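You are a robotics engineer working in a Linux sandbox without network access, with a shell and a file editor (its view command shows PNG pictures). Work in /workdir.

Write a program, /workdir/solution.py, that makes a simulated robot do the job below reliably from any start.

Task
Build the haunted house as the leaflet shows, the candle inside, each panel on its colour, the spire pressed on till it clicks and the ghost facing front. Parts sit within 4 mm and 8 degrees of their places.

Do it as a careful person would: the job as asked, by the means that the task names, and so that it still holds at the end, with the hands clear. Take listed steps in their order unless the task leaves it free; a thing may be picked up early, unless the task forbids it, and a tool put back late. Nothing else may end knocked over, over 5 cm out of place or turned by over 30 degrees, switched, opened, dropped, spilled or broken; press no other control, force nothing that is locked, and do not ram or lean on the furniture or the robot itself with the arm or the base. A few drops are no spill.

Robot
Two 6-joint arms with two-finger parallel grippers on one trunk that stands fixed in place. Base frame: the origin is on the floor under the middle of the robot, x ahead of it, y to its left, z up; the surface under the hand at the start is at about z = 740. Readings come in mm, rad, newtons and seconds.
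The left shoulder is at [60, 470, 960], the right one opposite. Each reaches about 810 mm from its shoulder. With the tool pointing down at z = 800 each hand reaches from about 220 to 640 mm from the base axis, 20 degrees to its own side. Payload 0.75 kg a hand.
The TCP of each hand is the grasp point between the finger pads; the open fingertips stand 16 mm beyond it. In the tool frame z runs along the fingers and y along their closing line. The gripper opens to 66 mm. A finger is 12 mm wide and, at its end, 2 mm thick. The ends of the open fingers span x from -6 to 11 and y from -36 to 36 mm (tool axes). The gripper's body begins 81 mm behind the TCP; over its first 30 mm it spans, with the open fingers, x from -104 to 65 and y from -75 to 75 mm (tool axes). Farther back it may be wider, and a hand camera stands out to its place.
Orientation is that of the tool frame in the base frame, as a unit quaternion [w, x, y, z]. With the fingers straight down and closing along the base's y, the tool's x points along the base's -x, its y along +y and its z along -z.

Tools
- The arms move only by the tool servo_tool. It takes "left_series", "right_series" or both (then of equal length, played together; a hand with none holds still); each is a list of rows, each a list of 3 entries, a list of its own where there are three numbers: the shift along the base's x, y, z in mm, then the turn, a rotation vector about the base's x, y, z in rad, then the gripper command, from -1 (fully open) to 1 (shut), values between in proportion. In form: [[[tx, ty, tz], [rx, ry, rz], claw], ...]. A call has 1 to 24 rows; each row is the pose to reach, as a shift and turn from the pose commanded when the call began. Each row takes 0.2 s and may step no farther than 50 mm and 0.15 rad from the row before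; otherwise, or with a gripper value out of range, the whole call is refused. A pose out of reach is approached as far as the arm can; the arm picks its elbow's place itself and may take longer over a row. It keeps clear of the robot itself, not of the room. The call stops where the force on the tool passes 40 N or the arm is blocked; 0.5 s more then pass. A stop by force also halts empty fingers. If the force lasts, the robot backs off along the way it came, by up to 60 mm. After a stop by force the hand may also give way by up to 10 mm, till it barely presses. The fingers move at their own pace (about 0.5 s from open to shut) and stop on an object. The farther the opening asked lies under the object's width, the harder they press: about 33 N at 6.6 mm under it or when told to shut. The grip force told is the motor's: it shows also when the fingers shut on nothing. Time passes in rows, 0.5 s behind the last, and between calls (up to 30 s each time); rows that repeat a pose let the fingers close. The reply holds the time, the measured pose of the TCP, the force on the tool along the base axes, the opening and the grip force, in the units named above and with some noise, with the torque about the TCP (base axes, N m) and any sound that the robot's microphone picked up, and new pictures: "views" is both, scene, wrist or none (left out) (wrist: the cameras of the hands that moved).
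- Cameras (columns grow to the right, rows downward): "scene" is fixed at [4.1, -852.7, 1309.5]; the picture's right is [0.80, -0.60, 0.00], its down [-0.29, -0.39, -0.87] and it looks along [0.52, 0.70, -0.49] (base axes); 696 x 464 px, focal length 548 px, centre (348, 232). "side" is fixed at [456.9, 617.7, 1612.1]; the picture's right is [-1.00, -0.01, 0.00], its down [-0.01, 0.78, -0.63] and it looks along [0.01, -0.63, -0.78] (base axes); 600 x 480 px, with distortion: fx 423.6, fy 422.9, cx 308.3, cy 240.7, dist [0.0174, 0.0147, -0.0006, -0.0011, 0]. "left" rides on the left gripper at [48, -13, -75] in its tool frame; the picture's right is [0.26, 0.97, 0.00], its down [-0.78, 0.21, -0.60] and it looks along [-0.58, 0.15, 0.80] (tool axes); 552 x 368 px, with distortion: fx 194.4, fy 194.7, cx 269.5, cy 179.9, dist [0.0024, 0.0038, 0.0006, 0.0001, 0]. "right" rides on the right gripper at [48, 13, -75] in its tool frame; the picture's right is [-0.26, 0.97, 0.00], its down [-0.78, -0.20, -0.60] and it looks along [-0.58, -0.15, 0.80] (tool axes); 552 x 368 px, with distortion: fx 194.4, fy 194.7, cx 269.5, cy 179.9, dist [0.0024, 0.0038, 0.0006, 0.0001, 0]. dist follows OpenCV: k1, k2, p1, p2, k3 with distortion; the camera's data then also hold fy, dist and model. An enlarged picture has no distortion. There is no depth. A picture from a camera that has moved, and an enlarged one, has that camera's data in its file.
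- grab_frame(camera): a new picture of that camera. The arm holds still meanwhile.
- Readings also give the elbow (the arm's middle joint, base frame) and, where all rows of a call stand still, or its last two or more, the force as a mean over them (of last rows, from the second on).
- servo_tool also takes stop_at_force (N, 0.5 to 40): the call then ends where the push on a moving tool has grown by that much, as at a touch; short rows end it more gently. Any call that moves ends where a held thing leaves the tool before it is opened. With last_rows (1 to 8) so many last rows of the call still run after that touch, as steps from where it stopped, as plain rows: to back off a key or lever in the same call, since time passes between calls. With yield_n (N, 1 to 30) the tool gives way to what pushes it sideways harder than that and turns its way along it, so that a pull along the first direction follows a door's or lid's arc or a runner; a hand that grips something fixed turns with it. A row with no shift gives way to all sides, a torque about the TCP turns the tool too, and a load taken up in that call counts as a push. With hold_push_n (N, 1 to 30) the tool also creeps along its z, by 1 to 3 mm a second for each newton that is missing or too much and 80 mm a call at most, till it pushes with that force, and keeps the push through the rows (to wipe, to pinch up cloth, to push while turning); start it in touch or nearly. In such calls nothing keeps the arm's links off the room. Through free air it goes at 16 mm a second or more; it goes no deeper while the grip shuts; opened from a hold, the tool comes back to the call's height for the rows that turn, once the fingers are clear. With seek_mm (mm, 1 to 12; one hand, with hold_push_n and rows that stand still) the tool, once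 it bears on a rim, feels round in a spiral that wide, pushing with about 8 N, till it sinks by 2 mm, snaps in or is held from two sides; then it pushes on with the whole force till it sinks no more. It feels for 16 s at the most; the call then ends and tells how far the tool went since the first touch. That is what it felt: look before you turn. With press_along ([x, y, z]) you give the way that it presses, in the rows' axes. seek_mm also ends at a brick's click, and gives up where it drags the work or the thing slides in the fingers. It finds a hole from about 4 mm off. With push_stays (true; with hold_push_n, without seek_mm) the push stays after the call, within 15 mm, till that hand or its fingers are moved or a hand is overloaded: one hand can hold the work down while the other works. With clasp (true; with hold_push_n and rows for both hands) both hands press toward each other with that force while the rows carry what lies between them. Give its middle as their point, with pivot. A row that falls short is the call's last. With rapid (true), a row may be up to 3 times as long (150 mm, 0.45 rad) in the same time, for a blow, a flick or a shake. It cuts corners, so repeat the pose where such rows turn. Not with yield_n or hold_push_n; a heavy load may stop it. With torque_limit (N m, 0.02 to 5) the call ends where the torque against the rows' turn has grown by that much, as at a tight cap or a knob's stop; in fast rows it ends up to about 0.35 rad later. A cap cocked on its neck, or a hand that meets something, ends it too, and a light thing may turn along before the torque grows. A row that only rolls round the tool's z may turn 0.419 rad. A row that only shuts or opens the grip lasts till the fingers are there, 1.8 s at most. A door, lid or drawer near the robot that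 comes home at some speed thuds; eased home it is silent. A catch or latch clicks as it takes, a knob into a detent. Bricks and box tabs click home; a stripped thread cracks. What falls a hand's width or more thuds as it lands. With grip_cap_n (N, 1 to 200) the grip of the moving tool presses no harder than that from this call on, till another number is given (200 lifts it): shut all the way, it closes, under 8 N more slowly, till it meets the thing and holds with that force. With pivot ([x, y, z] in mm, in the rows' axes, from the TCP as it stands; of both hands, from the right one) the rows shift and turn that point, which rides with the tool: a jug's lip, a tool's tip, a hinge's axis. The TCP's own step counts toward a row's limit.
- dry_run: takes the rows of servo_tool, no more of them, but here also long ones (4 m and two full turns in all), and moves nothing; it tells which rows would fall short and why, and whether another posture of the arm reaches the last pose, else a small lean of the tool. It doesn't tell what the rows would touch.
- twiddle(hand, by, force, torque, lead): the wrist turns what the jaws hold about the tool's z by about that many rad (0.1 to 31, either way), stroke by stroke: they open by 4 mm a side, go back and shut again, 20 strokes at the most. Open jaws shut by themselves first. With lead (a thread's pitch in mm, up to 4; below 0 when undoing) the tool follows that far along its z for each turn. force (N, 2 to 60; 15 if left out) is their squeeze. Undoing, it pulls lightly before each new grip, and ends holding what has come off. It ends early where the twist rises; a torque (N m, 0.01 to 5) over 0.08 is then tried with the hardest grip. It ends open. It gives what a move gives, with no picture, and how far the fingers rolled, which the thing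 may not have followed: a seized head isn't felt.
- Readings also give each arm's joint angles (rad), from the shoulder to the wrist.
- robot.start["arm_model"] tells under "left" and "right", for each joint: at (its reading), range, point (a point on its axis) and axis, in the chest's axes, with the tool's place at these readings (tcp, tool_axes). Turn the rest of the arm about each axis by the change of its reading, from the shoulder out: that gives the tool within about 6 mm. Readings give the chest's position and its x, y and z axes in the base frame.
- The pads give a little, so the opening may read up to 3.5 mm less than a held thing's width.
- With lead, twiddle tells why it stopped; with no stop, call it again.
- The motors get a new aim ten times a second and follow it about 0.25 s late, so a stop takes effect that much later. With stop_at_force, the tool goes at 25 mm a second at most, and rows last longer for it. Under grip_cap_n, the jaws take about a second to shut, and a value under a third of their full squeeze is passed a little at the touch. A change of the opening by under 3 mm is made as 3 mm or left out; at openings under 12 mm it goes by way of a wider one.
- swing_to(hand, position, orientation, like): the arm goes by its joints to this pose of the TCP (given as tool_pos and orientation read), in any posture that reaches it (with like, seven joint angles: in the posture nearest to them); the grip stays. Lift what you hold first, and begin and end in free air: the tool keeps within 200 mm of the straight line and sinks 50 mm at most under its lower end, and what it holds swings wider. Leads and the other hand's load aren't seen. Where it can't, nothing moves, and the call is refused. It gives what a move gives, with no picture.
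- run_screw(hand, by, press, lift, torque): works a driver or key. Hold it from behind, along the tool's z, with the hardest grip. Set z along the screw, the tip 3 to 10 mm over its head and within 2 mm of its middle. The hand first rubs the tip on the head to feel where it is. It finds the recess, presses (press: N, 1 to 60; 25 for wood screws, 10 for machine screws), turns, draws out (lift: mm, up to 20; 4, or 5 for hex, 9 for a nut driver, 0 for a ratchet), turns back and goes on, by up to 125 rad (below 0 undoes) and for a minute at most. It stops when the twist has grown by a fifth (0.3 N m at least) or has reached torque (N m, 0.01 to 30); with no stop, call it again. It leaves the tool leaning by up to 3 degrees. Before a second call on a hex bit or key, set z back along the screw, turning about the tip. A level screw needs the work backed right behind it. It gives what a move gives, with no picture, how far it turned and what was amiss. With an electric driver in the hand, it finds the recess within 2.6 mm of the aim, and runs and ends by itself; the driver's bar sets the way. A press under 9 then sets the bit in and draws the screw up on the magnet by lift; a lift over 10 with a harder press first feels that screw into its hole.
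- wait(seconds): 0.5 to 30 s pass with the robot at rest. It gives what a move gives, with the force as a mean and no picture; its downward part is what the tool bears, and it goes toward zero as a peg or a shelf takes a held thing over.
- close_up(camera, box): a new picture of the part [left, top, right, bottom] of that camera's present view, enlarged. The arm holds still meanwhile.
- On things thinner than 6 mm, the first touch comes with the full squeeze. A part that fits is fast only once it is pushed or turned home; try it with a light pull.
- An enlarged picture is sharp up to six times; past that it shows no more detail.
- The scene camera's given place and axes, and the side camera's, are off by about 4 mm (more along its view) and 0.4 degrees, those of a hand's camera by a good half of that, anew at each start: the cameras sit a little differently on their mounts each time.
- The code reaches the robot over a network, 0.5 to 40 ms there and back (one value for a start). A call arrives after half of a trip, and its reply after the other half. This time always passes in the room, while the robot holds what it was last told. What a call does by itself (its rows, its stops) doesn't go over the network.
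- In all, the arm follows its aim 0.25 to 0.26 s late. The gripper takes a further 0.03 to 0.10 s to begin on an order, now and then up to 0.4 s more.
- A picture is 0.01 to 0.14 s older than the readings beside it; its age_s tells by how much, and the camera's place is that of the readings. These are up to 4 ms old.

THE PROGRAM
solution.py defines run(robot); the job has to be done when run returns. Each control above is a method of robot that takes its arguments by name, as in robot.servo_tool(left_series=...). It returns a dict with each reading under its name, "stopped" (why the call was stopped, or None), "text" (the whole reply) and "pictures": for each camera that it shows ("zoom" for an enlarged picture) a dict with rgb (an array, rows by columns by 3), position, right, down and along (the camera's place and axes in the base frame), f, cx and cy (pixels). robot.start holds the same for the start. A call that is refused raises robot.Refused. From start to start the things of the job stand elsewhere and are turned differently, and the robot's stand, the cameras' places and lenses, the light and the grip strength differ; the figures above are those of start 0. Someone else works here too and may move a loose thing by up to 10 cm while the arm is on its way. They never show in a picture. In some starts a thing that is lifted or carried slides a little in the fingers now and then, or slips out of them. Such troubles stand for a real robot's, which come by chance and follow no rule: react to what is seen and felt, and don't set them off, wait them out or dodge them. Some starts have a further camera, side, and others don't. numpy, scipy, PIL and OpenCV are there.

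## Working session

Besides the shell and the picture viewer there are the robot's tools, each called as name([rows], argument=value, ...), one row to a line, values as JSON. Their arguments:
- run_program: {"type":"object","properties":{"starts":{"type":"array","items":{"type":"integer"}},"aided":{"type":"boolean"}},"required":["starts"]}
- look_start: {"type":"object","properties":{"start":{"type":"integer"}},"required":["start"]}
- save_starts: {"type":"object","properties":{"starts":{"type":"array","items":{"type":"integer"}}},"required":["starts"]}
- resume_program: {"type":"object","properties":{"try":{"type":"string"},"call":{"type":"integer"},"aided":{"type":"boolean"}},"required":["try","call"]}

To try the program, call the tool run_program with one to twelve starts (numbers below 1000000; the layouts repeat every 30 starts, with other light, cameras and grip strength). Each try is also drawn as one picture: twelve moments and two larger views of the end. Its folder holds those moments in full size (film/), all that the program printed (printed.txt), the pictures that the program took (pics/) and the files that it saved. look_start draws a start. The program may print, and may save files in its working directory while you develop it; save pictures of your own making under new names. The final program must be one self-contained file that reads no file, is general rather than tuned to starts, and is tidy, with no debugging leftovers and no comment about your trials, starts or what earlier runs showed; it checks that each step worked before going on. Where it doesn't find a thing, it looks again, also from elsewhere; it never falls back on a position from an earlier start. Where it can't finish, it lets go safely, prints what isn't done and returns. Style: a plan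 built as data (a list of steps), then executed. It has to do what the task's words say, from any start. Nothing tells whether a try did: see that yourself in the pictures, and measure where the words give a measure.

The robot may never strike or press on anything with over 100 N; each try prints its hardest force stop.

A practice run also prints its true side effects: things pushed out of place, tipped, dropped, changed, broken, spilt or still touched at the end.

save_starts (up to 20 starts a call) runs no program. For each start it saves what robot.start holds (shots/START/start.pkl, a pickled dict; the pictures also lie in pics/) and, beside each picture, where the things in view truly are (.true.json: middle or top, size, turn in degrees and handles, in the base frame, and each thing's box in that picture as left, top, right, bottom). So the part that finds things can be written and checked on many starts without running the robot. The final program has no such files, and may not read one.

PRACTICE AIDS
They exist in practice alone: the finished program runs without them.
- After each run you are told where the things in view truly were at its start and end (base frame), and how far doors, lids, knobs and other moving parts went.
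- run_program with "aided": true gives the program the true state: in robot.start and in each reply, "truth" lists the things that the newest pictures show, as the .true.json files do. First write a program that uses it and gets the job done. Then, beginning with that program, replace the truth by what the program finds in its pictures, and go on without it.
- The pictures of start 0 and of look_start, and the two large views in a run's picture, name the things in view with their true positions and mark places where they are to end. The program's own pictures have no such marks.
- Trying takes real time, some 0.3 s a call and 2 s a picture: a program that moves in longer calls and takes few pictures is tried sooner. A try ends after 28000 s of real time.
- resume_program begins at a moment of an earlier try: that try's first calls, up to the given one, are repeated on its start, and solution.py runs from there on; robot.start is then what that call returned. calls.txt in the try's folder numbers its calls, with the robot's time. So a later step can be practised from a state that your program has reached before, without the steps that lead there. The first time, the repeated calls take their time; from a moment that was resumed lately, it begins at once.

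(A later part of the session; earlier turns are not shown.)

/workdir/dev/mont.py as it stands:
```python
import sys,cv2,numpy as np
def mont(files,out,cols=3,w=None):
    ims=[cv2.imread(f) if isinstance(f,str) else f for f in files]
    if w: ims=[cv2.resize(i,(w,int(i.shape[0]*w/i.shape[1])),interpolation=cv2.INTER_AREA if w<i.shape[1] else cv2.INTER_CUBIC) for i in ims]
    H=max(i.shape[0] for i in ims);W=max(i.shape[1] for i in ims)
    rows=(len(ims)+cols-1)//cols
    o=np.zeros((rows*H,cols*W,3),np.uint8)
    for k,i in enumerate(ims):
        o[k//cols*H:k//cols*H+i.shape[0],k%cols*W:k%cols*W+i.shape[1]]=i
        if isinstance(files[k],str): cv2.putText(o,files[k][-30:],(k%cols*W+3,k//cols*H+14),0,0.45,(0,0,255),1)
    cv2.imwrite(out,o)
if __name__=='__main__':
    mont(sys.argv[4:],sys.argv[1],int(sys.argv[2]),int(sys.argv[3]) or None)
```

run_program(starts=[106,108,109,111,112,113,114,115,117,118,119,124])

```text
start 106: the program ran to its end; ended at 1411 s after 874 calls; force stops 0; side effects: none; picture: runs/026_start106/film.png
truly, at the start (base frame, mm): haunted house base middle [506.0, -20.0, 761.0], turned -102.0 degrees; battery candle middle [370.0, 185.0, 767.0], turned 90.0 degrees; corner post middle [570.0, -228.0, 810.0], turned -90.0 degrees; corner post middle [570.0, -286.0, 810.0], turned -90.0 degrees; corner post middle [570.0, -344.0, 810.0], turned -90.0 degrees; corner post middle [570.0, -402.0, 810.0], turned -90.0 degrees; door panel middle [567.0, 401.0, 795.0], turned -87.0 degrees; bat panel middle [471.0, 396.0, 795.0], turned -87.0 degrees; cat panel middle [615.0, 404.0, 795.0], turned -87.0 degrees; web panel middle [519.0, 398.0, 795.0], turned -87.0 degrees; ceiling plate middle [330.0,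 365.0, 784.0], turned -98.0 degrees; house roof middle [355.0, -333.0, 775.0], turned 106.0 degrees; bare tree middle [624.0, 280.0, 811.0], turned -87.0 degrees; little ghost middle [420.0, -469.0, 773.0], turned 69.0 degrees; picket fence middle [481.0, 272.0, 773.0], turned -87.0 degrees; picket fence middle [553.0, 276.0, 773.0], turned -87.0 degrees
truly, at the end (base frame, mm): haunted house base middle [373.0, 53.0, 761.0], turned -97.0 degrees; battery candle middle [412.0, 50.0, 785.0], turned -53.0 degrees; corner post middle [369.0, 104.0, 822.0], turned -6.0 degrees; corner post middle [358.0, 5.0, 822.0], turned -6.0 degrees; corner post middle [468.0, 93.0, 822.0], turned -97.0 degrees; corner post middle [457.0, -7.0, 822.0], turned -7.0 degrees; door panel middle [363.0, 54.0, 821.0], turned -96.0 degrees; bat panel middle [407.0, -1.0, 821.0], turned 173.0 degrees; cat panel middle [419.0, 99.0, 821.0], turned -7.0 degrees; web panel middle [463.0, 43.0, 821.0], turned -96.0 degrees; ceiling plate middle [413.0, 48.0, 916.0], turned 84.0 degrees; house roof middle [412.0, 48.0, 913.0], turned -96.0 degrees; bare tree middle [425.0, 156.0, 823.0], turned -97.0 degrees; little ghost middle [336.0, -49.0, 792.0], turned -97.0 degrees; picket fence middle [289.0, 149.0, 785.0], turned -97.0 degrees; picket fence middle [269.0, -21.0, 785.0], turned -97.0 degrees
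the purple panel has slid in the fingers; trying again
The haunted house is built.
time 1876 cpu 105

start 108: the program ran to its end; ended at 1182 s after 744 calls; force stops 0; side effects: none; picture: runs/026_start108/film.png
truly, at the start (base frame, mm): haunted house base middle [472.0, 84.0, 761.0], turned -97.0 degrees; battery candle middle [305.0, 223.0, 767.0], turned 130.0 degrees; corner post middle [567.0, -162.0, 810.0], turned -73.0 degrees; corner post middle [584.0, -218.0, 810.0], turned -73.0 degrees; corner post middle [600.0, -273.0, 810.0], turned -73.0 degrees; corner post middle [617.0, -329.0, 810.0], turned -73.0 degrees; door panel middle [576.0, 499.0, 795.0], turned -93.0 degrees; bat panel middle [480.0, 504.0, 795.0], turned -93.0 degrees; cat panel middle [624.0, 496.0, 795.0], turned -93.0 degrees; web panel middle [528.0, 501.0, 795.0], turned -93.0 degrees; ceiling plate middle [326.0, 466.0, 784.0], turned 80.0 degrees; house roof middle [344.0, -235.0, 775.0], turned -140.0 degrees; bare tree middle [619.0, 372.0, 811.0], turned -93.0 degrees; little ghost middle [544.0, -320.0, 780.0], turned -73.0 degrees; picket fence middle [475.0, 380.0, 773.0], turned -93.0 degrees; picket fence middle [547.0, 376.0, 773.0], turned -93.0 degrees
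truly, at the end (base frame, mm): haunted house base middle [352.0, 42.0, 761.0], turned -105.0 degrees; battery candle middle [390.0, 32.0, 785.0], turned -166.0 degrees; corner post middle [355.0, 93.0, 822.0], turned -15.0 degrees; corner post middle [330.0, -4.0, 822.0], turned -14.0 degrees; corner post middle [452.0, 68.0, 822.0], turned -14.0 degrees; corner post middle [427.0, -29.0, 822.0], turned -15.0 degrees; door panel middle [343.0, 45.0, 821.0], turned 75.0 degrees; bat panel middle [378.0, -16.0, 821.0], turned 166.0 degrees; cat panel middle [404.0, 80.0, 821.0], turned 166.0 degrees; web panel middle [440.0, 20.0, 821.0], turned -104.0 degrees; ceiling plate middle [392.0, 32.0, 916.0], turned 166.0 degrees; house roof middle [392.0, 33.0, 913.0], turned 165.0 degrees; bare tree middle [418.0, 136.0, 823.0], turned -105.0 degrees; little ghost middle [301.0, -54.0, 792.0], turned -105.0 degrees; picket fence middle [282.0, 149.0, 785.0], turned -105.0 degrees; picket fence middle [239.0, -16.0, 785.0], turned -105.0 degrees
The haunted house is built.
time 1705 cpu 91

start 109: the program ran to its end; ended at 1254 s after 748 calls; force stops 0; side effects: none; picture: runs/026_start109/film.png
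truly, at the start (base frame, mm): haunted house base middle [426.0, -73.0, 761.0], turned -3.0 degrees; battery candle middle [397.0, 121.0, 767.0], turned 178.0 degrees; corner post middle [602.0, -323.0, 810.0], turned -79.0 degrees; corner post middle [613.0, -380.0, 810.0], turned -79.0 degrees; corner post middle [625.0, -436.0, 810.0], turned -79.0 degrees; corner post middle [636.0, -493.0, 810.0], turned -79.0 degrees; door panel middle [561.0, 285.0, 795.0], turned -89.0 degrees; bat panel middle [465.0, 284.0, 795.0], turned -89.0 degrees; cat panel middle [609.0, 286.0, 795.0], turned -89.0 degrees; web panel middle [513.0, 285.0, 795.0], turned -89.0 degrees; ceiling plate middle [336.0, 240.0, 784.0], turned -84.0 degrees; house roof middle [349.0, -412.0, 775.0], turned -115.0 degrees; bare tree middle [613.0, 162.0, 811.0], turned -89.0 degrees; little ghost middle [565.0, -478.0, 780.0], turned -79.0 degrees; picket fence middle [469.0, 160.0, 773.0], turned -89.0 degrees; picket fence middle [541.0, 161.0, 773.0], turned -89.0 degrees
truly, at the end (base frame, mm): haunted house base middle [384.0, -28.0, 761.0], turned 0.0 degrees; battery candle middle [383.0, 13.0, 785.0], turned -122.0 degrees; corner post middle [333.0, -37.0, 822.0], turned 0.0 degrees; corner post middle [433.0, -37.0, 822.0], turned 0.0 degrees; corner post middle [334.0, 63.0, 822.0], turned 0.0 degrees; corner post middle [434.0, 63.0, 822.0], turned 89.0 degrees; door panel middle [383.0, -37.0, 821.0], turned 0.0 degrees; bat panel middle [433.0, 13.0, 821.0], turned -90.0 degrees; cat panel middle [333.0, 13.0, 821.0], turned -90.0 degrees; web panel middle [384.0, 63.0, 821.0], turned 0.0 degrees; ceiling plate middle [384.0, 13.0, 916.0], turned 0.0 degrees; house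 roof middle [384.0, 14.0, 913.0], turned 90.0 degrees; bare tree middle [276.0, 13.0, 823.0], turned 0.0 degrees; little ghost middle [490.0, -53.0, 792.0], turned 0.0 degrees; picket fence middle [298.0, -122.0, 785.0], turned 180.0 degrees; picket fence middle [469.0, -123.0, 785.0], turned 0.0 degrees
the pumpkin has slid in the fingers; trying again
The haunted house is built.
time 1743 cpu 92

start 111: the program ran to its end; ended at 1369 s after 842 calls; force stops 0; side effects: none; picture: runs/026_start111/film.png
truly, at the start (base frame, mm): haunted house base middle [503.0, -9.0, 761.0], turned -111.0 degrees; battery candle middle [305.0, 110.0, 767.0], turned 88.0 degrees; corner post middle [597.0, -223.0, 810.0], turned -90.0 degrees; corner post middle [597.0, -281.0, 810.0], turned -90.0 degrees; corner post middle [597.0, -339.0, 810.0], turned -90.0 degrees; corner post middle [596.0, -397.0, 810.0], turned -90.0 degrees; door panel middle [550.0, 395.0, 795.0], turned -87.0 degrees; bat panel middle [454.0, 390.0, 795.0], turned -87.0 degrees; cat panel middle [598.0, 398.0, 795.0], turned -87.0 degrees; web panel middle [502.0, 392.0, 795.0], turned -87.0 degrees; ceiling plate middle [327.0, 361.0, 784.0], turned -84.0 degrees; house roof middle [374.0, -430.0, 775.0], turned -72.0 degrees; bare tree middle [607.0, 274.0, 811.0], turned -87.0 degrees; little ghost middle [584.0, -478.0, 773.0], turned 59.0 degrees; picket fence middle [464.0, 266.0, 773.0], turned -87.0 degrees; picket fence middle [535.0, 270.0, 773.0], turned -87.0 degrees
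truly, at the end (base frame, mm): haunted house base middle [384.0, 51.0, 761.0], turned -111.0 degrees; battery candle middle [421.0, 36.0, 785.0], turned -124.0 degrees; corner post middle [393.0, 101.0, 822.0], turned -20.0 degrees; corner post middle [357.0, 8.0, 822.0], turned -22.0 degrees; corner post middle [487.0, 65.0, 822.0], turned -111.0 degrees; corner post middle [450.0, -28.0, 822.0], turned -22.0 degrees; door panel middle [375.0, 55.0, 821.0], turned -112.0 degrees; bat panel middle [403.0, -10.0, 821.0], turned -21.0 degrees; cat panel middle [440.0, 83.0, 821.0], turned -21.0 degrees; web panel middle [469.0, 19.0, 821.0], turned 69.0 degrees; ceiling plate middle [421.0, 36.0, 916.0], turned 159.0 degrees; house roof middle [420.0, 36.0, 913.0], turned -111.0 degrees; bare tree middle [461.0, 137.0, 823.0], turned -111.0 degrees; little ghost middle [323.0, -39.0, 792.0], turned -111.0 degrees; picket fence middle [327.0, 165.0, 785.0], turned -111.0 degrees; picket fence middle [265.0, 6.0, 785.0], turned -111.0 degrees
the candle is not where it was; trying again
the pumpkin is not where it was; trying again
the pumpkin is not where it was; trying again
the ghost is not where it was; trying again
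the fence 1 has slid in the fingers; trying again
The haunted house is built.
time 1971 cpu 98

start 112: the program ran to its end; ended at 1418 s after 870 calls; force stops 1, the hardest at 40 N; side effects: none; picture: runs/026_start112/film.png
truly, at the start (base frame, mm): haunted house base middle [497.0, 52.0, 761.0], turned 104.0 degrees; battery candle middle [321.0, 290.0, 767.0], turned -83.0 degrees; corner post middle [575.0, -209.0, 810.0], turned -92.0 degrees; corner post middle [573.0, -267.0, 810.0], turned -92.0 degrees; corner post middle [570.0, -325.0, 810.0], turned -92.0 degrees; corner post middle [568.0, -383.0, 810.0], turned -92.0 degrees; door panel middle [571.0, 447.0, 795.0], turned -96.0 degrees; bat panel middle [475.0, 456.0, 795.0], turned -96.0 degrees; cat panel middle [619.0, 442.0, 795.0], turned -96.0 degrees; web panel middle [523.0, 451.0, 795.0], turned -96.0 degrees; ceiling plate middle [346.0, 459.0, 784.0], turned -180.0 degrees; house roof middle [379.0, -413.0, 775.0], turned -92.0 degrees; bare tree middle [609.0, 318.0, 811.0], turned -96.0 degrees; little ghost middle [502.0, -351.0, 780.0], turned -92.0 degrees; picket fence middle [466.0, 332.0, 773.0], turned -96.0 degrees; picket fence middle [537.0, 325.0, 773.0], turned -96.0 degrees
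truly, at the end (base frame, mm): haunted house base middle [376.0, 37.0, 761.0], turned 102.0 degrees; battery candle middle [336.0, 30.0, 785.0], turned -167.0 degrees; corner post middle [396.0, -10.0, 822.0], turned -78.0 degrees; corner post middle [375.0, 88.0, 822.0], turned -78.0 degrees; corner post middle [298.0, -30.0, 822.0], turned 12.0 degrees; corner post middle [277.0, 68.0, 822.0], turned 12.0 degrees; door panel middle [386.0, 40.0, 821.0], turned 102.0 degrees; bat panel middle [327.0, 78.0, 821.0], turned -168.0 degrees; cat panel middle [348.0, -20.0, 821.0], turned -168.0 degrees; web panel middle [288.0, 19.0, 821.0], turned 102.0 degrees; ceiling plate middle [337.0, 29.0, 916.0], turned 103.0 degrees; house roof middle [337.0, 29.0, 913.0], turned 103.0 degrees; bare tree middle [359.0, -77.0, 823.0], turned -78.0 degrees; little ghost middle [378.0, 146.0, 792.0], turned 102.0 degrees; picket fence middle [487.0, -25.0, 785.0], turned 102.0 degrees; picket fence middle [451.0, 140.0, 785.0], turned -78.0 degrees
the pumpkin is not where it was; trying again
The haunted house is built.
time 1910 cpu 99

start 113: the program ran to its end; ended at 1218 s after 754 calls; force stops 0; side effects: none; picture: runs/026_start113/film.png
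truly, at the start (base frame, mm): haunted house base middle [433.0, 100.0, 761.0], turned -18.0 degrees; battery candle middle [382.0, 355.0, 767.0], turned -36.0 degrees; corner post middle [601.0, -114.0, 810.0], turned -92.0 degrees; corner post middle [599.0, -172.0, 810.0], turned -92.0 degrees; corner post middle [596.0, -230.0, 810.0], turned -92.0 degrees; corner post middle [594.0, -288.0, 810.0], turned -92.0 degrees; door panel middle [571.0, 511.0, 795.0], turned -93.0 degrees; bat panel middle [475.0, 516.0, 795.0], turned -93.0 degrees; cat panel middle [619.0, 509.0, 795.0], turned -93.0 degrees; web panel middle [523.0, 513.0, 795.0], turned -93.0 degrees; ceiling plate middle [342.0, 494.0, 784.0], turned -90.0 degrees; house roof middle [336.0, -272.0, 775.0], turned -97.0 degrees; bare tree middle [616.0, 385.0, 811.0], turned -93.0 degrees; little ghost middle [473.0, -381.0, 773.0], turned -115.0 degrees; picket fence middle [472.0, 392.0, 773.0], turned -93.0 degrees; picket fence middle [544.0, 388.0, 773.0], turned -93.0 degrees
truly, at the end (base frame, mm): haunted house base middle [373.0, 21.0, 761.0], turned -15.0 degrees; battery candle middle [383.0, 59.0, 785.0], turned -63.0 degrees; corner post middle [322.0, 24.0, 822.0], turned -105.0 degrees; corner post middle [418.0, -1.0, 822.0], turned -15.0 degrees; corner post middle [348.0, 121.0, 822.0], turned -15.0 degrees; corner post middle [445.0, 95.0, 822.0], turned -106.0 degrees; door panel middle [370.0, 12.0, 821.0], turned 165.0 degrees; bat panel middle [431.0, 47.0, 821.0], turned 75.0 degrees; cat panel middle [334.0, 72.0, 821.0], turned 75.0 degrees; web panel middle [396.0, 108.0, 821.0], turned 165.0 degrees; ceiling plate middle [384.0, 60.0, 916.0], turned -15.0 degrees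; house roof middle [384.0, 60.0, 913.0], turned -105.0 degrees; bare tree middle [279.0, 88.0, 823.0], turned -15.0 degrees; little ghost middle [469.0, -31.0, 792.0], turned -16.0 degrees; picket fence middle [266.0, -49.0, 785.0], turned 165.0 degrees; picket fence middle [430.0, -92.0, 785.0], turned -15.0 degrees
The haunted house is built.
time 1734 cpu 90

start 114: the program ran to its end; ended at 1303 s after 777 calls; force stops 0; side effects: none; picture: runs/026_start114/film.png
truly, at the start (base frame, mm): haunted house base middle [445.0, 2.0, 761.0], turned -1.0 degrees; battery candle middle [313.0, 176.0, 767.0], turned -91.0 degrees; corner post middle [571.0, -257.0, 810.0], turned -87.0 degrees; corner post middle [574.0, -315.0, 810.0], turned -87.0 degrees; corner post middle [576.0, -373.0, 810.0], turned -87.0 degrees; corner post middle [579.0, -431.0, 810.0], turned -87.0 degrees; door panel middle [508.0, 401.0, 795.0], turned -93.0 degrees; bat panel middle [412.0, 406.0, 795.0], turned -93.0 degrees; cat panel middle [556.0, 399.0, 795.0], turned -93.0 degrees; web panel middle [460.0, 404.0, 795.0], turned -93.0 degrees; ceiling plate middle [278.0, 355.0, 784.0], turned -76.0 degrees; house roof middle [342.0, -349.0, 775.0], turned 98.0 degrees; bare tree middle [552.0, 275.0, 811.0], turned -93.0 degrees; little ghost middle [511.0, -405.0, 780.0], turned -87.0 degrees; picket fence middle [409.0, 282.0, 773.0], turned -93.0 degrees; picket fence middle [480.0, 279.0, 773.0], turned -93.0 degrees
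truly, at the end (base frame, mm): haunted house base middle [346.0, 3.0, 761.0], turned 8.0 degrees; battery candle middle [339.0, 43.0, 785.0], turned -31.0 degrees; corner post middle [297.0, -14.0, 822.0], turned 8.0 degrees; corner post middle [397.0, 0.0, 822.0], turned 8.0 degrees; corner post middle [283.0, 85.0, 822.0], turned 8.0 degrees; corner post middle [382.0, 99.0, 822.0], turned -82.0 degrees; door panel middle [347.0, -7.0, 821.0], turned 8.0 degrees; bat panel middle [390.0, 50.0, 821.0], turned -82.0 degrees; cat panel middle [290.0, 36.0, 821.0], turned -82.0 degrees; web panel middle [333.0, 92.0, 821.0], turned 8.0 degrees; ceiling plate middle [340.0, 43.0, 916.0], turned 98.0 degrees; house roof middle [340.0, 43.0, 913.0], turned 99.0 degrees; bare tree middle [233.0, 27.0, 823.0], turned 8.0 degrees; little ghost middle [454.0, -7.0, 792.0], turned 8.0 degrees; picket fence middle [275.0, -103.0, 785.0], turned -172.0 degrees; picket fence middle [443.0, -78.0, 785.0], turned 8.0 degrees
The haunted house is built.
time 1793 cpu 92

start 115: the program ran to its end; ended at 1831 s after 1014 calls; force stops 0; side effects: none; picture: runs/026_start115/film.png
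truly, at the start (base frame, mm): haunted house base middle [424.0, 2.0, 761.0], turned -159.0 degrees; battery candle middle [354.0, 237.0, 767.0], turned -90.0 degrees; corner post middle [631.0, -237.0, 810.0], turned -118.0 degrees; corner post middle [604.0, -288.0, 810.0], turned -118.0 degrees; corner post middle [577.0, -339.0, 810.0], turned -118.0 degrees; corner post middle [549.0, -391.0, 810.0], turned -118.0 degrees; door panel middle [534.0, 404.0, 795.0], turned -84.0 degrees; bat panel middle [438.0, 394.0, 795.0], turned -84.0 degrees; cat panel middle [581.0, 409.0, 795.0], turned -84.0 degrees; web panel middle [486.0, 399.0, 795.0], turned -84.0 degrees; ceiling plate middle [320.0, 342.0, 784.0], turned 3.0 degrees; house roof middle [346.0, -434.0, 775.0], turned 0.0 degrees; bare tree middle [597.0, 286.0, 811.0], turned -84.0 degrees; little ghost middle [623.0, -478.0, 773.0], turned 72.0 degrees; picket fence middle [453.0, 271.0, 773.0], turned -84.0 degrees; picket fence middle [525.0, 278.0, 773.0], turned -84.0 degrees
truly, at the end (base frame, mm): haunted house base middle [353.0, 50.0, 761.0], turned -164.0 degrees; battery candle middle [363.0, 12.0, 785.0], turned 161.0 degrees; corner post middle [399.0, 73.0, 822.0], turned -74.0 degrees; corner post middle [302.0, 46.0, 822.0], turned -74.0 degrees; corner post middle [426.0, -23.0, 822.0], turned -75.0 degrees; corner post middle [330.0, -50.0, 822.0], turned -75.0 degrees; door panel middle [351.0, 59.0, 821.0], turned 16.0 degrees; bat panel middle [316.0, -2.0, 821.0], turned -74.0 degrees; cat panel middle [412.0, 26.0, 821.0], turned -74.0 degrees; web panel middle [378.0, -36.0, 821.0], turned -164.0 degrees; ceiling plate middle [364.0, 11.0, 916.0], turned -164.0 degrees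; house roof middle [363.0, 11.0, 913.0], turned 106.0 degrees; bare tree middle [467.0, 41.0, 823.0], turned 15.0 degrees; little ghost middle [244.0, 45.0, 792.0], turned -164.0 degrees; picket fence middle [408.0, 165.0, 785.0], turned 16.0 degrees; picket fence middle [245.0, 117.0, 785.0], turned -164.0 degrees
the roof is not where it was; trying again
the ghost does not show in the hand; trying again
the ghost does not show in the hand; trying again
the ghost does not show in the hand; trying again
the ghost does not show in the hand; trying again
the ghost is not where it was; trying again
The haunted house is built.
time 2168 cpu 157

start 117: the program ran to its end; ended at 1240 s after 756 calls; force stops 0; side effects: none; picture: runs/026_start117/film.png
truly, at the start (base frame, mm): haunted house base middle [492.0, 88.0, 761.0], turned -6.0 degrees; battery candle middle [332.0, 331.0, 767.0], turned 47.0 degrees; corner post middle [624.0, -115.0, 810.0], turned -96.0 degrees; corner post middle [618.0, -173.0, 810.0], turned -96.0 degrees; corner post middle [612.0, -230.0, 810.0], turned -96.0 degrees; corner post middle [606.0, -288.0, 810.0], turned -96.0 degrees; door panel middle [589.0, 478.0, 795.0], turned -89.0 degrees; bat panel middle [493.0, 477.0, 795.0], turned -89.0 degrees; cat panel middle [637.0, 479.0, 795.0], turned -89.0 degrees; web panel middle [541.0, 477.0, 795.0], turned -89.0 degrees; ceiling plate middle [333.0, 512.0, 784.0], turned -153.0 degrees; house roof middle [365.0, -156.0, 775.0], turned -108.0 degrees; bare tree middle [642.0, 355.0, 811.0], turned -89.0 degrees; little ghost middle [500.0, -357.0, 773.0], turned 178.0 degrees; picket fence middle [498.0, 353.0, 773.0], turned -89.0 degrees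; picket fence middle [570.0, 354.0, 773.0], turned -89.0 degrees
truly, at the end (base frame, mm): haunted house base middle [345.0, 61.0, 761.0], turned 6.0 degrees; battery candle middle [340.0, 100.0, 785.0], turned 21.0 degrees; corner post middle [296.0, 46.0, 822.0], turned 6.0 degrees; corner post middle [396.0, 57.0, 822.0], turned 7.0 degrees; corner post middle [285.0, 145.0, 822.0], turned 6.0 degrees; corner post middle [385.0, 157.0, 822.0], turned -84.0 degrees; door panel middle [345.0, 52.0, 821.0], turned 6.0 degrees; bat panel middle [390.0, 106.0, 821.0], turned -84.0 degrees; cat panel middle [290.0, 95.0, 821.0], turned -84.0 degrees; web panel middle [334.0, 151.0, 821.0], turned 6.0 degrees; ceiling plate middle [340.0, 100.0, 916.0], turned 97.0 degrees; house roof middle [340.0, 101.0, 913.0], turned 7.0 degrees; bare tree middle [234.0, 89.0, 823.0], turned 6.0 degrees; little ghost middle [453.0, 48.0, 792.0], turned 6.0 degrees; picket fence middle [271.0, -43.0, 785.0], turned -174.0 degrees; picket fence middle [440.0, -24.0, 785.0], turned 6.0 degrees
the post 3 has slid in the fingers; trying again
the post 3 has slid in the fingers; trying again
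The haunted house is built.
time 1764 cpu 91

start 118: the program ran to its end; ended at 1423 s after 900 calls; force stops 0; side effects: none; picture: runs/026_start118/film.png
truly, at the start (base frame, mm): haunted house base middle [501.0, -8.0, 761.0], turned -70.0 degrees; battery candle middle [316.0, 204.0, 767.0], turned -87.0 degrees; corner post middle [580.0, -240.0, 810.0], turned -85.0 degrees; corner post middle [585.0, -298.0, 810.0], turned -85.0 degrees; corner post middle [590.0, -356.0, 810.0], turned -85.0 degrees; corner post middle [595.0, -414.0, 810.0], turned -85.0 degrees; door panel middle [546.0, 410.0, 795.0], turned -77.0 degrees; bat panel middle [453.0, 387.0, 795.0], turned -77.0 degrees; cat panel middle [593.0, 421.0, 795.0], turned -77.0 degrees; web panel middle [500.0, 399.0, 795.0], turned -77.0 degrees; ceiling plate middle [321.0, 342.0, 784.0], turned 80.0 degrees; house roof middle [356.0, -334.0, 775.0], turned -16.0 degrees; bare tree middle [624.0, 301.0, 811.0], turned -77.0 degrees; little ghost middle [525.0, -390.0, 780.0], turned -85.0 degrees; picket fence middle [484.0, 267.0, 773.0], turned -77.0 degrees; picket fence middle [554.0, 284.0, 773.0], turned -77.0 degrees
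truly, at the end (base frame, mm): haunted house base middle [369.0, 64.0, 761.0], turned -61.0 degrees; battery candle middle [403.0, 84.0, 785.0], turned -178.0 degrees; corner post middle [335.0, 103.0, 822.0], turned -61.0 degrees; corner post middle [385.0, 16.0, 822.0], turned -60.0 degrees; corner post middle [423.0, 152.0, 822.0], turned -151.0 degrees; corner post middle [472.0, 65.0, 822.0], turned -151.0 degrees; door panel middle [360.0, 59.0, 821.0], turned -60.0 degrees; bat panel middle [428.0, 41.0, 821.0], turned 29.0 degrees; cat panel middle [379.0, 127.0, 821.0], turned 29.0 degrees; web panel middle [447.0, 108.0, 821.0], turned -60.0 degrees; ceiling plate middle [404.0, 83.0, 916.0], turned 29.0 degrees; house roof middle [404.0, 83.0, 913.0], turned 119.0 degrees; bare tree middle [351.0, 177.0, 823.0], turned -61.0 degrees; little ghost middle [399.0, -41.0, 792.0], turned -61.0 degrees; picket fence middle [244.0, 91.0, 785.0], turned 119.0 degrees; picket fence middle [328.0, -57.0, 793.0], turned -60.0 degrees
the fence 2 does not go in; trying again
The haunted house is built.
time 2048 cpu 94

start 119: the program ran to its end; ended at 1434 s after 881 calls; force stops 0; side effects: none; picture: runs/026_start119/film.png
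truly, at the start (base frame, mm): haunted house base middle [512.0, -25.0, 761.0], turned 101.0 degrees; battery candle middle [321.0, 148.0, 767.0], turned 160.0 degrees; corner post middle [570.0, -265.0, 810.0], turned -85.0 degrees; corner post middle [576.0, -322.0, 810.0], turned -85.0 degrees; corner post middle [581.0, -380.0, 810.0], turned -85.0 degrees; corner post middle [587.0, -438.0, 810.0], turned -85.0 degrees; door panel middle [533.0, 380.0, 795.0], turned -74.0 degrees; bat panel middle [441.0, 354.0, 795.0], turned -74.0 degrees; cat panel middle [579.0, 393.0, 795.0], turned -74.0 degrees; web panel middle [487.0, 367.0, 795.0], turned -74.0 degrees; ceiling plate middle [307.0, 380.0, 784.0], turned 92.0 degrees; house roof middle [354.0, -313.0, 775.0], turned 55.0 degrees; bare tree middle [616.0, 274.0, 811.0], turned -74.0 degrees; little ghost middle [535.0, -520.0, 754.0], turned -167.0 degrees; picket fence middle [477.0, 235.0, 773.0], turned -74.0 degrees; picket fence middle [546.0, 255.0, 773.0], turned -74.0 degrees
truly, at the end (base frame, mm): haunted house base middle [360.0, 17.0, 761.0], turned 97.0 degrees; battery candle middle [320.0, 12.0, 785.0], turned -158.0 degrees; corner post middle [377.0, -32.0, 822.0], turned 7.0 degrees; corner post middle [364.0, 68.0, 822.0], turned 7.0 degrees; corner post middle [277.0, -44.0, 822.0], turned 7.0 degrees; corner post middle [265.0, 56.0, 822.0], turned 6.0 degrees; door panel middle [371.0, 18.0, 821.0], turned -83.0 degrees; bat panel middle [315.0, 62.0, 821.0], turned 7.0 degrees; cat panel middle [327.0, -38.0, 821.0], turned 7.0 degrees; web panel middle [270.0, 6.0, 821.0], turned -83.0 degrees; ceiling plate middle [321.0, 12.0, 916.0], turned -83.0 degrees; house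 roof middle [321.0, 13.0, 913.0], turned -173.0 degrees; bare tree middle [333.0, -95.0, 823.0], turned -83.0 degrees; little ghost middle [373.0, 125.0, 792.0], turned 96.0 degrees; picket fence middle [465.0, -56.0, 785.0], turned 97.0 degrees; picket fence middle [445.0, 113.0, 785.0], turned -83.0 degrees
The haunted house is built.
time 2009 cpu 111

start 124: the program ran to its end; ended at 1558 s after 965 calls; force stops 0; side effects: none; picture: runs/026_start124/film.png
truly, at the start (base frame, mm): haunted house base middle [459.0, -9.0, 761.0], turned 84.0 degrees; battery candle middle [333.0, 218.0, 767.0], turned 50.0 degrees; corner post middle [632.0, -273.0, 810.0], turned -98.0 degrees; corner post middle [624.0, -330.0, 810.0], turned -98.0 degrees; corner post middle [615.0, -388.0, 810.0], turned -98.0 degrees; corner post middle [607.0, -445.0, 810.0], turned -98.0 degrees; door panel middle [574.0, 397.0, 795.0], turned -101.0 degrees; bat panel middle [479.0, 416.0, 795.0], turned -101.0 degrees; cat panel middle [621.0, 388.0, 795.0], turned -101.0 degrees; web panel middle [527.0, 406.0, 795.0], turned -101.0 degrees; ceiling plate middle [330.0, 358.0, 784.0], turned -103.0 degrees; house roof middle [408.0, -344.0, 775.0], turned -173.0 degrees; bare tree middle [599.0, 265.0, 811.0], turned -101.0 degrees; little ghost middle [513.0, -511.0, 754.0], turned -8.0 degrees; picket fence middle [458.0, 294.0, 773.0], turned -101.0 degrees; picket fence middle [528.0, 279.0, 773.0], turned -101.0 degrees
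truly, at the end (base frame, mm): haunted house base middle [387.0, 49.0, 761.0], turned 81.0 degrees; battery candle middle [347.0, 56.0, 785.0], turned 133.0 degrees; corner post middle [389.0, -2.0, 822.0], turned -9.0 degrees; corner post middle [406.0, 96.0, 822.0], turned -10.0 degrees; corner post middle [290.0, 14.0, 822.0], turned -9.0 degrees; corner post middle [307.0, 113.0, 822.0], turned -9.0 degrees; door panel middle [397.0, 47.0, 821.0], turned -100.0 degrees; bat panel middle [355.0, 105.0, 821.0], turned 171.0 degrees; cat panel middle [340.0, 6.0, 821.0], turned 171.0 degrees; web panel middle [299.0, 64.0, 821.0], turned 80.0 degrees; ceiling plate middle [348.0, 55.0, 916.0], turned -100.0 degrees; house roof middle [347.0, 55.0, 913.0], turned 170.0 degrees; bare tree middle [330.0, -51.0, 823.0], turned -99.0 degrees; little ghost middle [429.0, 149.0, 792.0], turned 81.0 degrees; picket fence middle [468.0, -50.0, 785.0], turned 81.0 degrees; picket fence middle [495.0, 117.0, 785.0], turned -99.0 degrees
the post 2 has slid in the fingers; trying again
the ceiling is not where it was; trying again
the ghost does not show in the hand; trying again
the ghost has slid in the fingers; trying again
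The haunted house is built.
time 2061 cpu 126
```

```bash
cd /workdir; ls runs/026_start118 | head -20; awk '/===== install fence 2/{f=1} f' runs/026_start118/log.txt | grep -v " base sh\|miss 16\|miss 10\|miss 6" | cut -c1-150 | head -150
```

```text
calls.txt
film
film.png
fit
follow.pkl
log.txt
pics
printed.txt
solution.py
state
1883 ===== install fence 2 789 cpu 86
1883 route fence 2 3.2 [('left', array([325., -54., 772.]))]
1894   p231 l panel rack sh 0.94 n 313 su 0 [ 0.2 -0.   0.3  0.1 -0.1  0. ]
1894   p231 l fence 2 sh 0.98 n 107 su 0 [ 0.1  0.4 -0.1 -0.1 -0.3 -0.1]
1896   p232 l panel rack sh 0.98 n 214 su 0 [-0.1  0.3  0.   0.   0.   0.1]
1896   p232 l fence 2 sh 0.97 n 137 su 1 [ 0.2 -0.2 -0.1  0.3 -0.1 -0.1]
1898   p233 l panel rack sh 0.94 n 199 su 0 [-0.2  0.2  0.3  0.  -0.  -0.1]
1898   p233 l fence 2 sh 0.93 n 137 su 0 [ 0.2 -0.2 -0.1  0.1 -0.1  0.1]
1900 reach miss [-0.5  1.1 -0.4] [-0.1 -0.1 -0.2]
1902 grip 5.1 [-0.5  0.  -0.4 -0.  -0.2  0. ]
1904 lifted [-0.2  0.  29.1] [-0.7  0.  -2.8]
1905   p234 l fence 2 sh 0.59 n 91 su 2 [-1.4  0.4  0.5 -0.   1.7  0.2]
1905   p234 l fence 2 sh 0.63 n 91 su 1 [-1.6  1.1  0.7  0.9  1.9  0.3]
1905   p234 l fence 2 sh 0.64 n 86 su 0 [-1.9  3.3 -1.5  4.2  2.9  0.6]
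1924   p235 r fence 2 sh 0.94 n 144 su 1 [ 0.4  0.5  0.6  0.  -0.6  0. ]
1924   p236 l fence 2 sh 0.89 n 91 su 1 [ 0.   0.3 -0.3  0.2 -0.4 -0.2]
1929   p237 r fence 2 sh 0.89 n 149 su 0 [ 0.1 -0.  -0.1 -0.2 -0.  -0.1]
1929   p237 r fence 2 sh 0.89 n 150 su 0 [ 0.1 -0.  -0.1 -0.3  0.  -0.2]
1929   p237 r fence 2 sh 0.89 n 150 su 0 [ 0.1  0.  -0.1 -0.3  0.  -0.2]
1930   p238 l fence 2 sh 0.93 n 91 su 0 [ 0.  -0.  -0.   0.1 -0.1 -0.1]
1932 miss 3 [ 1.5 -1.4  0.4] [-0.5 -0.3  0.1]
1938   p239 r fence 2 sh 0.85 n 137 su 3 [ 0.9 -0.9 -1.  -2.9 -1.7  0. ]
1938   p239 r fence 2 sh 0.86 n 137 su 0 [ 0.9 -0.9 -0.9 -3.2 -1.6 -0.1]
1938   p239 r fence 2 sh 0.85 n 134 su 0 [ 0.9 -0.9 -1.  -3.2 -1.6 -0.1]
1939   p240 l fence 2 sh 0.91 n 88 su 2 [-0.3  0.2 -0.5 -0.  -0.3  0.1]
1943 miss 3 [ 1.5  1.4 -5.7] [ 0.2 -0.1  0. ]
1948   p241 r fence 2 sh 0.90 n 145 su 0 [-0.1  0.2 -0.6 -0.2  0.  -0.1]
1948   p241 r fence 2 sh 0.90 n 145 su 0 [-0.1  0.3 -0.7 -0.4  0.2 -0.2]
1948   p241 r fence 2 sh 0.89 n 137 su 0 [ 0.2  0.7 -0.9 -0.  -0.3 -0. ]
1949   p242 l fence 2 sh 0.87 n 70 su 0 [-0.1  0.  -0.2  0.1 -0.1  0. ]
1952 miss 3 [-2.2  2.7 -8.4] [0.4 0.4 0.1]
1956   p243 r fence 2 sh 0.93 n 156 su 1 [-0.3  0.2 -0.7 -0.1  0.2  0.1]
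1957   p244 l fence 2 sh 0.92 n 95 su 0 [ 0.1 -0.  -0.   0.1 -0.1 -0. ]
1959 miss 3 [ 0.4 -1.8 -0.6] [-0.3  0.1  0.1]
1964   p245 r fence 2 sh 0.91 n 154 su 0 [ 0.   0.3 -0.4 -0.   0.1 -0.1]
1964   p246 l fence 2 sh 0.93 n 90 su 0 [-0.1  0.  -0.   0.1 -0.1  0. ]
1968 miss 3 [-1.1  1.9 -6.2] [ 0.3  0.2 -0.3]
1969 TROUBLE the fence 2 does not go in
1969 route fence 2 3.9 [('left', array([325., -54., 772.]))]
1978   p247 r fence 2 sh 0.98 n 101 su 1 [-0.6  1.2 -0.1  1.2  0.7 -0.2]
1978   p248 l fence 2 sh 0.86 n 90 su 0 [ 0.1 -0.3  0.1  0.1  0.   0.1]
1982   p249 r fence 2 sh 0.97 n 86 su 1 [ 0.4  0.3  0.6  0.1 -0.  -0.2]
1982   p250 l fence 2 sh 0.93 n 91 su 1 [-0.1 -0.1 -0.1  0.1 -0.1  0.1]
1985 miss 3 [-1.1 -0.5 -3.8] [ 0.1  0.1 -0.1]
1989   p251 r fence 2 sh 0.95 n 62 su 0 [-0.1  0.4 -0.   0.1  0.  -0. ]
1989   p252 l fence 2 sh 0.94 n 74 su 0 [ 0.  -0.2 -0.   0.   0.   0.1]
1991 miss 3 [ 0.7 -1.9 -0.3] [-0.4 -0.2  0. ]
1995   p253 r fence 2 sh 0.94 n 86 su 0 [ 0.5 -0.4 -0.4 -0.3 -0.1 -0.1]
1996   p254 l fence 2 sh 0.91 n 75 su 1 [-0.2  0.3 -0.2 -0.  -0.   0.1]
1998 miss 3 [ 0.3  1.7 -3.5] [0.1 0.2 0.2]
2003   p255 r fence 2 sh 0.92 n 80 su 0 [-0.1  0.3  0.1  0.1  0.1 -0.1]
2004   p256 l fence 2 sh 0.93 n 75 su 0 [-0.1 -0.1 -0.   0.  -0.   0.1]
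2006 miss 3 [ 0.3 -0.7 -6.1] [-0.1  0.  -0. ]
2010    at 0 left [0.4 0.1 4. ] [-0.2  0.1  3.5]
2012    at 0 left [ 0.9 -0.4  1.4] [-1.7  4.8  4.4]
2015    at 0 left [ 0.8 -0.6  1.2] [ 3.3 -5.1 14. ]
2021   p257 r fence 2 sh 0.21 n 32 su 3 [0.8 0.  1.4 0.8 1.6 1.3]
2022   p258 l fence 2 sh 0.63 n 141 su 7 [-1.8  2.6 -0.3 -1.  -2.2  0.2]
2022 PLACED fence 2 [ 1.5 -2.   0.5  0.8  1.6 -0.1]
2022 ===== inspect base 884 cpu 92
2031   p259 l candle sh 0.00 n 0 su 0 [0. 0. 0. 0. 0. 0.]
2031   p259 l post 1 sh 0.83 n 18 su 0 [ 0.1 -0.3  0.1 -0.  -0.   0. ]
2031   p259 l post 2 sh 0.00 n 0 su 0 [0. 0. 0. 0. 0. 0.]
2031   p259 l post 3 sh 0.95 n 60 su 0 [ 0.1 -0.1  0.   0.   0.  -0. ]
2031   p259 l post 4 sh 0.97 n 29 su 0 [ 0.4  0.   0.   0.  -0.   0. ]
2031   p259 l yellow panel sh 0.00 n 0 su 0 [ 0.2 -0.4  0.  -0.2 -0.1  0. ]
2031   p259 l green panel sh 0.00 n 0 su 0 [0. 0. 0. 0. 0. 0.]
2031   p259 l orange panel sh 0.00 n 0 su 0 [0. 0. 0. 0. 0. 0.]
2031   p259 l purple panel sh 0.00 n 0 su 0 [0. 0. 0. 0. 0. 0.]
2031   p259 l ceiling sh 0.00 n 0 su 0 [0. 0. 0. 0. 0. 0.]
2031   p259 l roof sh 0.91 n 115 su 2 [ 0.5  0.2 -0.5 -0.   0.1  0.2]
2031   p259 l spire sh 0.00 n 0 su 0 [0. 0. 0. 0. 0. 0.]
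2031   p259 l pumpkin sh 0.86 n 12 su 0 [-0.1 -0.   0.1  0.   0.   0. ]
2031   p259 l ghost sh 0.00 n 0 su 0 [0. 0. 0. 0. 0. 0.]
2031   p259 l tree sh 0.93 n 137 su 0 [ 0.  -0.2  0.  -0.  -0.1 -0.1]
2031   p259 l fence 1 sh 0.74 n 84 su 0 [ 0.  -0.2  0.2  0.   0.1  0. ]
2031   p259 l fence 2 sh 0.00 n 0 su 0 [0. 0. 0. 0. 0. 0.]
2035   p260 l candle sh 0.00 n 0 su 0 [0. 0. 0. 0. 0. 0.]
2035   p260 l post 1 sh 1.00 n 20 su 0 [ 0.1 -0.   0.   0.  -0.   0. ]
2035   p260 l post 2 sh 0.00 n 0 su 0 [0. 0. 0. 0. 0. 0.]
2035   p260 l post 3 sh 0.93 n 13 su 0 [ 0.  -0.1  0.   0.  -0.  -0. ]
2035   p260 l post 4 sh 0.00 n 0 su 0 [0. 0. 0. 0. 0. 0.]
2035   p260 l yellow panel sh 0.73 n 5 su 1 [ 0.5 -0.9  0.1 -0.5 -0.2  0. ]
2035   p260 l green panel sh 0.00 n 0 su 0 [0. 0. 0. 0. 0. 0.]
2035   p260 l orange panel sh 0.00 n 0 su 0 [0. 0. 0. 0. 0. 0.]
2035   p260 l purple panel sh 0.00 n 0 su 0 [0. 0. 0. 0. 0. 0.]
2035   p260 l ceiling sh 0.00 n 0 su 0 [0. 0. 0. 0. 0. 0.]
2035   p260 l roof sh 0.99 n 158 su 0 [ 0.   0.1  0.2  0.1 -0.1  0.1]
2035   p260 l spire sh 1.00 n 36 su 0 [ 0.2 -0.2  0.2 -0.1 -0.   0. ]
2035   p260 l pumpkin sh 1.00 n 49 su 0 [-0.1  0.1 -0.1 -0.1  0.1 -0.1]
2035   p260 l ghost sh 0.00 n 0 su 0 [0. 0. 0. 0. 0. 0.]
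2035   p260 l tree sh 0.93 n 67 su 0 [ 0.1 -0.   0.   0.1 -0.1 -0. ]
2035   p260 l fence 1 sh 0.97 n 45 su 0 [ 0.  -0.1  0.  -0.  -0.  -0. ]
2035   p260 l fence 2 sh 0.55 n 6 su 0 [-0.1 -0.   0.1  0.1 -0.   0. ]
2042   p261 r candle sh 0.00 n 0 su 0 [0. 0. 0. 0. 0. 0.]
2042   p261 r post 1 sh 0.00 n 0 su 0 [0. 0. 0. 0. 0. 0.]
2042   p261 r post 2 sh 0.81 n 26 su 0 [ 0.2  0.1 -0.  -0.   0.   0. ]
2042   p261 r post 3 sh 0.00 n 0 su 0 [0. 0. 0. 0. 0. 0.]
2042   p261 r post 4 sh 0.94 n 44 su 0 [ 0.3  0.2  0.1  0.  -0.   0. ]
2042   p261 r yellow panel sh 0.00 n 0 su 0 [0. 0. 0. 0. 0. 0.]
2042   p261 r green panel sh 0.00 n 0 su 0 [0. 0. 0. 0. 0. 0.]
2042   p261 r orange panel sh 0.00 n 0 su 0 [0. 0. 0. 0. 0. 0.]
2042   p261 r purple panel sh 1.00 n 29 su 0 [-0.   0.   0.1  0.  -0.   0. ]
2042   p261 r ceiling sh 1.00 n 50 su 0 [-0.   0.   0.2 -0.  -0.   0. ]
2042   p261 r roof sh 0.85 n 87 su 4 [ 0.7 -0.4 -0.6  0.1  0.1  0. ]
2042   p261 r spire sh 0.00 n 0 su 0 [0. 0. 0. 0. 0. 0.]
2042   p261 r pumpkin sh 1.00 n 31 su 0 [-0.   0.   0.2 -0.   0.1 -0. ]
2042   p261 r ghost sh 0.97 n 62 su 0 [ 0.  -0.1  0.1 -0.   0.   0. ]
2042   p261 r tree sh 0.00 n 0 su 0 [0. 0. 0. 0. 0. 0.]
2042   p261 r fence 1 sh 0.59 n 7 su 0 [-0.1 -0.1  0.  -0.  -0.  -0. ]
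2042   p261 r fence 2 sh 0.38 n 29 su 0 [-0.   0.2  0.3 -0.2  0.1 -0.2]
2045   p262 r candle sh 0.00 n 0 su 0 [0. 0. 0. 0. 0. 0.]
2045   p262 r post 1 sh 1.00 n 16 su 0 [ 0.2  0.1 -0.  -0.  -0.  -0. ]
2045   p262 r post 2 sh 0.92 n 33 su 0 [ 0.2  0.  -0.   0.   0.   0. ]
2045   p262 r post 3 sh 0.00 n 0 su 0 [0. 0. 0. 0. 0. 0.]
2045   p262 r post 4 sh 0.95 n 20 su 0 [ 0.2  0.   0.   0.  -0.  -0. ]
2045   p262 r yellow panel sh 0.00 n 0 su 0 [0. 0. 0. 0. 0. 0.]
2045   p262 r green panel sh 0.00 n 0 su 0 [0. 0. 0. 0. 0. 0.]
2045   p262 r orange panel sh 0.88 n 8 su 0 [ 0.1  0.1  0.   0.  -0.  -0. ]
2045   p262 r purple panel sh 0.00 n 0 su 0 [ 0. -0. -0. -0. -0. -0.]
2045   p262 r ceiling sh 0.00 n 0 su 0 [0. 0. 0. 0. 0. 0.]
2045   p262 r roof sh 0.98 n 120 su 2 [ 0.5 -0.5 -0.   0.1 -0.1 -0. ]
2045   p262 r spire sh 0.00 n 0 su 0 [0. 0. 0. 0. 0. 0.]
2045   p262 r pumpkin sh 0.97 n 38 su 0 [-0.   0.   0.1  0.   0.  -0. ]
2045   p262 r ghost sh 0.98 n 49 su 0 [ 0.1  0.   0.1 -0.   0.   0. ]
2045   p262 r tree sh 0.99 n 18 su 0 [-0. -0.  0.  0. -0. -0.]
2045   p262 r fence 1 sh 0.91 n 36 su 1 [-0.3 -0.3 -0.   0.   0.1  0. ]
2045   p262 r fence 2 sh 0.67 n 68 su 0 [-0.  -0.2 -0.3  0.1  0.1  0.1]
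2045 INSPECT {'post 3': 0.95, 'roof': 0.99, 'tree': 0.93, 'fence 1': 0.97, 'pumpkin': 1.0, 'post 4': 0.94, 'ceiling': 1.0, 'ghost': 0.98, 'fence 2': 0
2045 PLACED candle [ 0.7  0.1 -0.2 -0.   0.1 -0. ]
2045 PLACED post 1 [ 0.5 -0.1 -0.1  0.1  0.1 -0.3]
2045 PLACED post 2 [ 0.1 -0.1 -0.2 -0.   0.1 -0. ]
2045 PLACED post 3 [ 0.1  0.3 -0.1  0.1  0.1 -0. ]
2045 PLACED post 4 [ 0.2  0.1 -0.2 -0.   0.  -0.3]
2045 PLACED yellow panel [ 0.  -0.   0.8  0.1 -0.2 -0.2]
2045 PLACED green panel [-0.1 -0.  -0.1 -0.2  0.1 -0.3]
2045 PLACED orange panel [ 0.1  0.1 -0.3 -0.   0.1 -0.2]
2045 PLACED purple panel [ 0.1 -0.1 -0.5  0.2 -0.   0.1]
2045 PLACED ceiling [ 0.2  1.  -0.2  0.   0.   0. ]
2045 PLACED roof [-0.6  1.  -1.   0.3  0.4  0.4]
2045 PLACED spire [ 0.6  0.3 -0.5 -0.5 -0.1  0.1]
2045 PLACED pumpkin [ 0.  -0.   0.1 -0.4  0.1  0.3]
2045 PLACED ghost [-0.2 -0.2  0.5  0.3  0.2  0.4]
2045 PLACED tree [-0.2  0.2 -0.2  0.1 -0.1 -0.2]
2045 PLACED fence 1 [ 0.2  0.6 -0.3  0.   0.1 -0.1]
2045 PLACED fence 2 [ 1.5 -2.   0.5  0.8  1.6 -0.1]
2048 END 900 cpu 94
```

```bash
cd /workdir && grep -n -B12 -A14 STOP runs/026_start112/log.txt | cut -c1-170
```

```text
603-1154   p158 r ceiling sh 0.00 n 0 su 0 [0. 0. 0. 0. 0. 0.]
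604-1154   p158 r spire sh 0.95 n 45 su 0 [-0.2 -0.  -0.3  0.  -0.1 -0. ]
605-1154 miss 10 [ 0.5 -0.2 -9.4] [-0.1 -0.1  0.1]
606-1156 miss 6 [ 0.6 -0.8 -6.3] [-0.2 -0.2 -0.1]
607-1157 miss 3 [ 0.3 -0.5 -3.5] [-0.2 -0.1 -0.1]
608-1160    at 0 left [0.2 0.  2.2] [0.9 1.8 2.4]
609-1163 press 12 [344.9  30.5 969.7] [ 0.9  3.6 13.5] False
610-1166 press 15 [344.3  29.5 966.9] [ 2.1  4.2 17.4] False
611-1171 press 18 [344.3  29.1 966.8] [ 4.4  8.8 25.1] False
612-1175 press 21 [344.4  29.  966.7] [ 4.2  9.4 28.4] False
613-1179 press 24 [344.3  28.7 966.7] [ 2.4  5.6 28.4] False
614-1184 press 27 [344.4  29.  966.6] [ 3.8  8.9 33.8] False
615:1191   STOP right stopped in row 6 (right hand): the force on the tool passed its limit at 40 N (the readings are from after the stop); the commanded pose is now the 
616-1191 press 30 [344.1  29.4 966.7] [ 4.4  8.7 35.4] False
617-1201   p159 l base sh 0.00 n 0 su 0 [0. 0. 0. 0. 0. 0.]
618-1201   p159 l base sh 0.00 n 0 su 0 [0. 0. 0. 0. 0. 0.]
619-1201   p159 l spire sh 0.99 n 96 su 2 [-0.1  0.3  2.   0.5 -0.2 -0.1]
620-1202   p160 r base sh 1.00 n 104 su 0 [-0.1  0.2  0.   0.   0.  -0.1]
621-1202   p160 r spire sh 0.97 n 86 su 0 [ 0.4 -0.1  0.  -0.3  0.1 -0. ]
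622-1204 route spire 2.3 [('left', array([344.,  31., 948.]))]
623-1221   p161 l base sh 0.00 n 0 su 0 [0. 0. 0. 0. 0. 0.]
624-1221   p161 l base sh 0.00 n 0 su 0 [0. 0. 0. 0. 0. 0.]
625-1221   p161 l spire sh 0.94 n 89 su 1 [ 0.2  1.  -0.1 -0.1  0.1  0.1]
626-1226   p162 l base sh 0.00 n 0 su 0 [0. 0. 0. 0. 0. 0.]
627-1226   p162 l base sh 0.00 n 0 su 0 [0. 0. 0. 0. 0. 0.]
628-1226   p162 l spire sh 0.96 n 92 su 0 [ 0.  -0.  -0.2 -0.   0.2 -0.2]
629-1229 reach miss [ 0.7  1.4 -0. ] [-0.7 -0.   0.3]
```

```bash
cd /workdir && python dev/mont.py /tmp/m.png 3 600 runs/026_start118/fit/{237,239,255,257,258,262}.jpg; sed -n 629,660p runs/026_start112/log.txt | cut -c1-140; grep -h "press " runs/02[56]*/log.txt | grep True | awk '{print $3}' | sort -n | uniq -c
```

```text
1229 reach miss [ 0.7  1.4 -0. ] [-0.7 -0.   0.3]
1233 grip 23.0 [ 0.7  0.  -0.   0.  -0.2 -0. ]
1236 press 12 [336.9  29.6 963.6] [ 0.1 -0.6 12.1] False
1241 press 15 [337.1  29.9 958.1] [ 1.  -2.5 12.9] False
1247 press 18 [337.5  29.7 956.8] [ 0.1 -3.6 21.1] False
1251 press 21 [337.7  29.8 956.6] [-0.7 -3.5 26.4] False
1257   SOUND heard: snap
1257 press 24 [338.   29.5 956.2] [-2.2 -2.  29.6] True
1266   p163 r base sh 1.00 n 178 su 0 [-0.4 -0.  -0.1  0.   0.   0. ]
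1266   p163 r spire sh 0.00 n 0 su 0 [0. 0. 0. 0. 0. 0.]
1266   p164 l base sh 0.00 n 0 su 0 [0. 0. 0. 0. 0. 0.]
1266   p164 l base sh 0.00 n 0 su 0 [0. 0. 0. 0. 0. 0.]
1267   p164 l spire sh 0.98 n 76 su 0 [-0.1  0.7 -0.7 -0.4  0.4 -0.2]
1267 PLACED spire [ 0.3 -0.4 -1.2  0.2 -0.2  0.3]
1267 ===== install pumpkin 558 cpu 71
1268 route pumpkin 4.9 [('right', array([449.,   3., 772.]))]
1284   p165 r pumpkin sh 0.85 n 96 su 0 [-0.1  0.2  0.2  0.   0.  -0.3]
1287   p166 r pumpkin sh 0.00 n 0 su 0 [-0.  -0.1 -0.1 -0.   0.  -0. ]
1287   p166 r pumpkin sh 0.03 n 3 su 0 [-1.  -1.7 -0.2 -0.   0.  -0. ]
1287   p166 r pumpkin sh 0.00 n 0 su 0 [ 0.  0. -0.  0.  0.  0.]
1287 TROUBLE the pumpkin is not where it was
1293   p167 r pumpkin sh 0.00 n 0 su 0 [0. 0. 0. 0. 0. 0.]
1293   p167 r pumpkin sh 0.00 n 0 su 0 [0. 0. 0. 0. 0. 0.]
1293   p167 r pumpkin sh 0.00 n 0 su 0 [0. 0. 0. 0. 0. 0.]
1293   p167 r pumpkin sh 0.97 n 28 su 9 [-19.3   3.9   0.5  -0.   -0.1  -0.2]
1293   p167 r pumpkin sh 1.00 n 29 su 0 [-0.  -0.1  0.1  0.   0.  -1.1]
1294 route pumpkin 6.1 [('right', array([449.,   3., 772.]))]
1306   p168 r pumpkin sh 0.78 n 90 su 0 [-0.4 -0.5  0.1  0.   0.  -1.5]
1308   p169 r pumpkin sh 0.83 n 95 su 1 [-0.5 -0.3 -0.1  0.   0.1  0.4]
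1310 reach miss [-0.8 -0.8  1.8] [-0.2  0.   0.3]
1312 grip 40.0 [-0.8 -0.   1.8  0.  -0.1 -0. ]
1315 lifted [ 0.1  0.3 30. ] [ 4.4  1.5 -3.6]
      4 12
     19 15
      1 24
```

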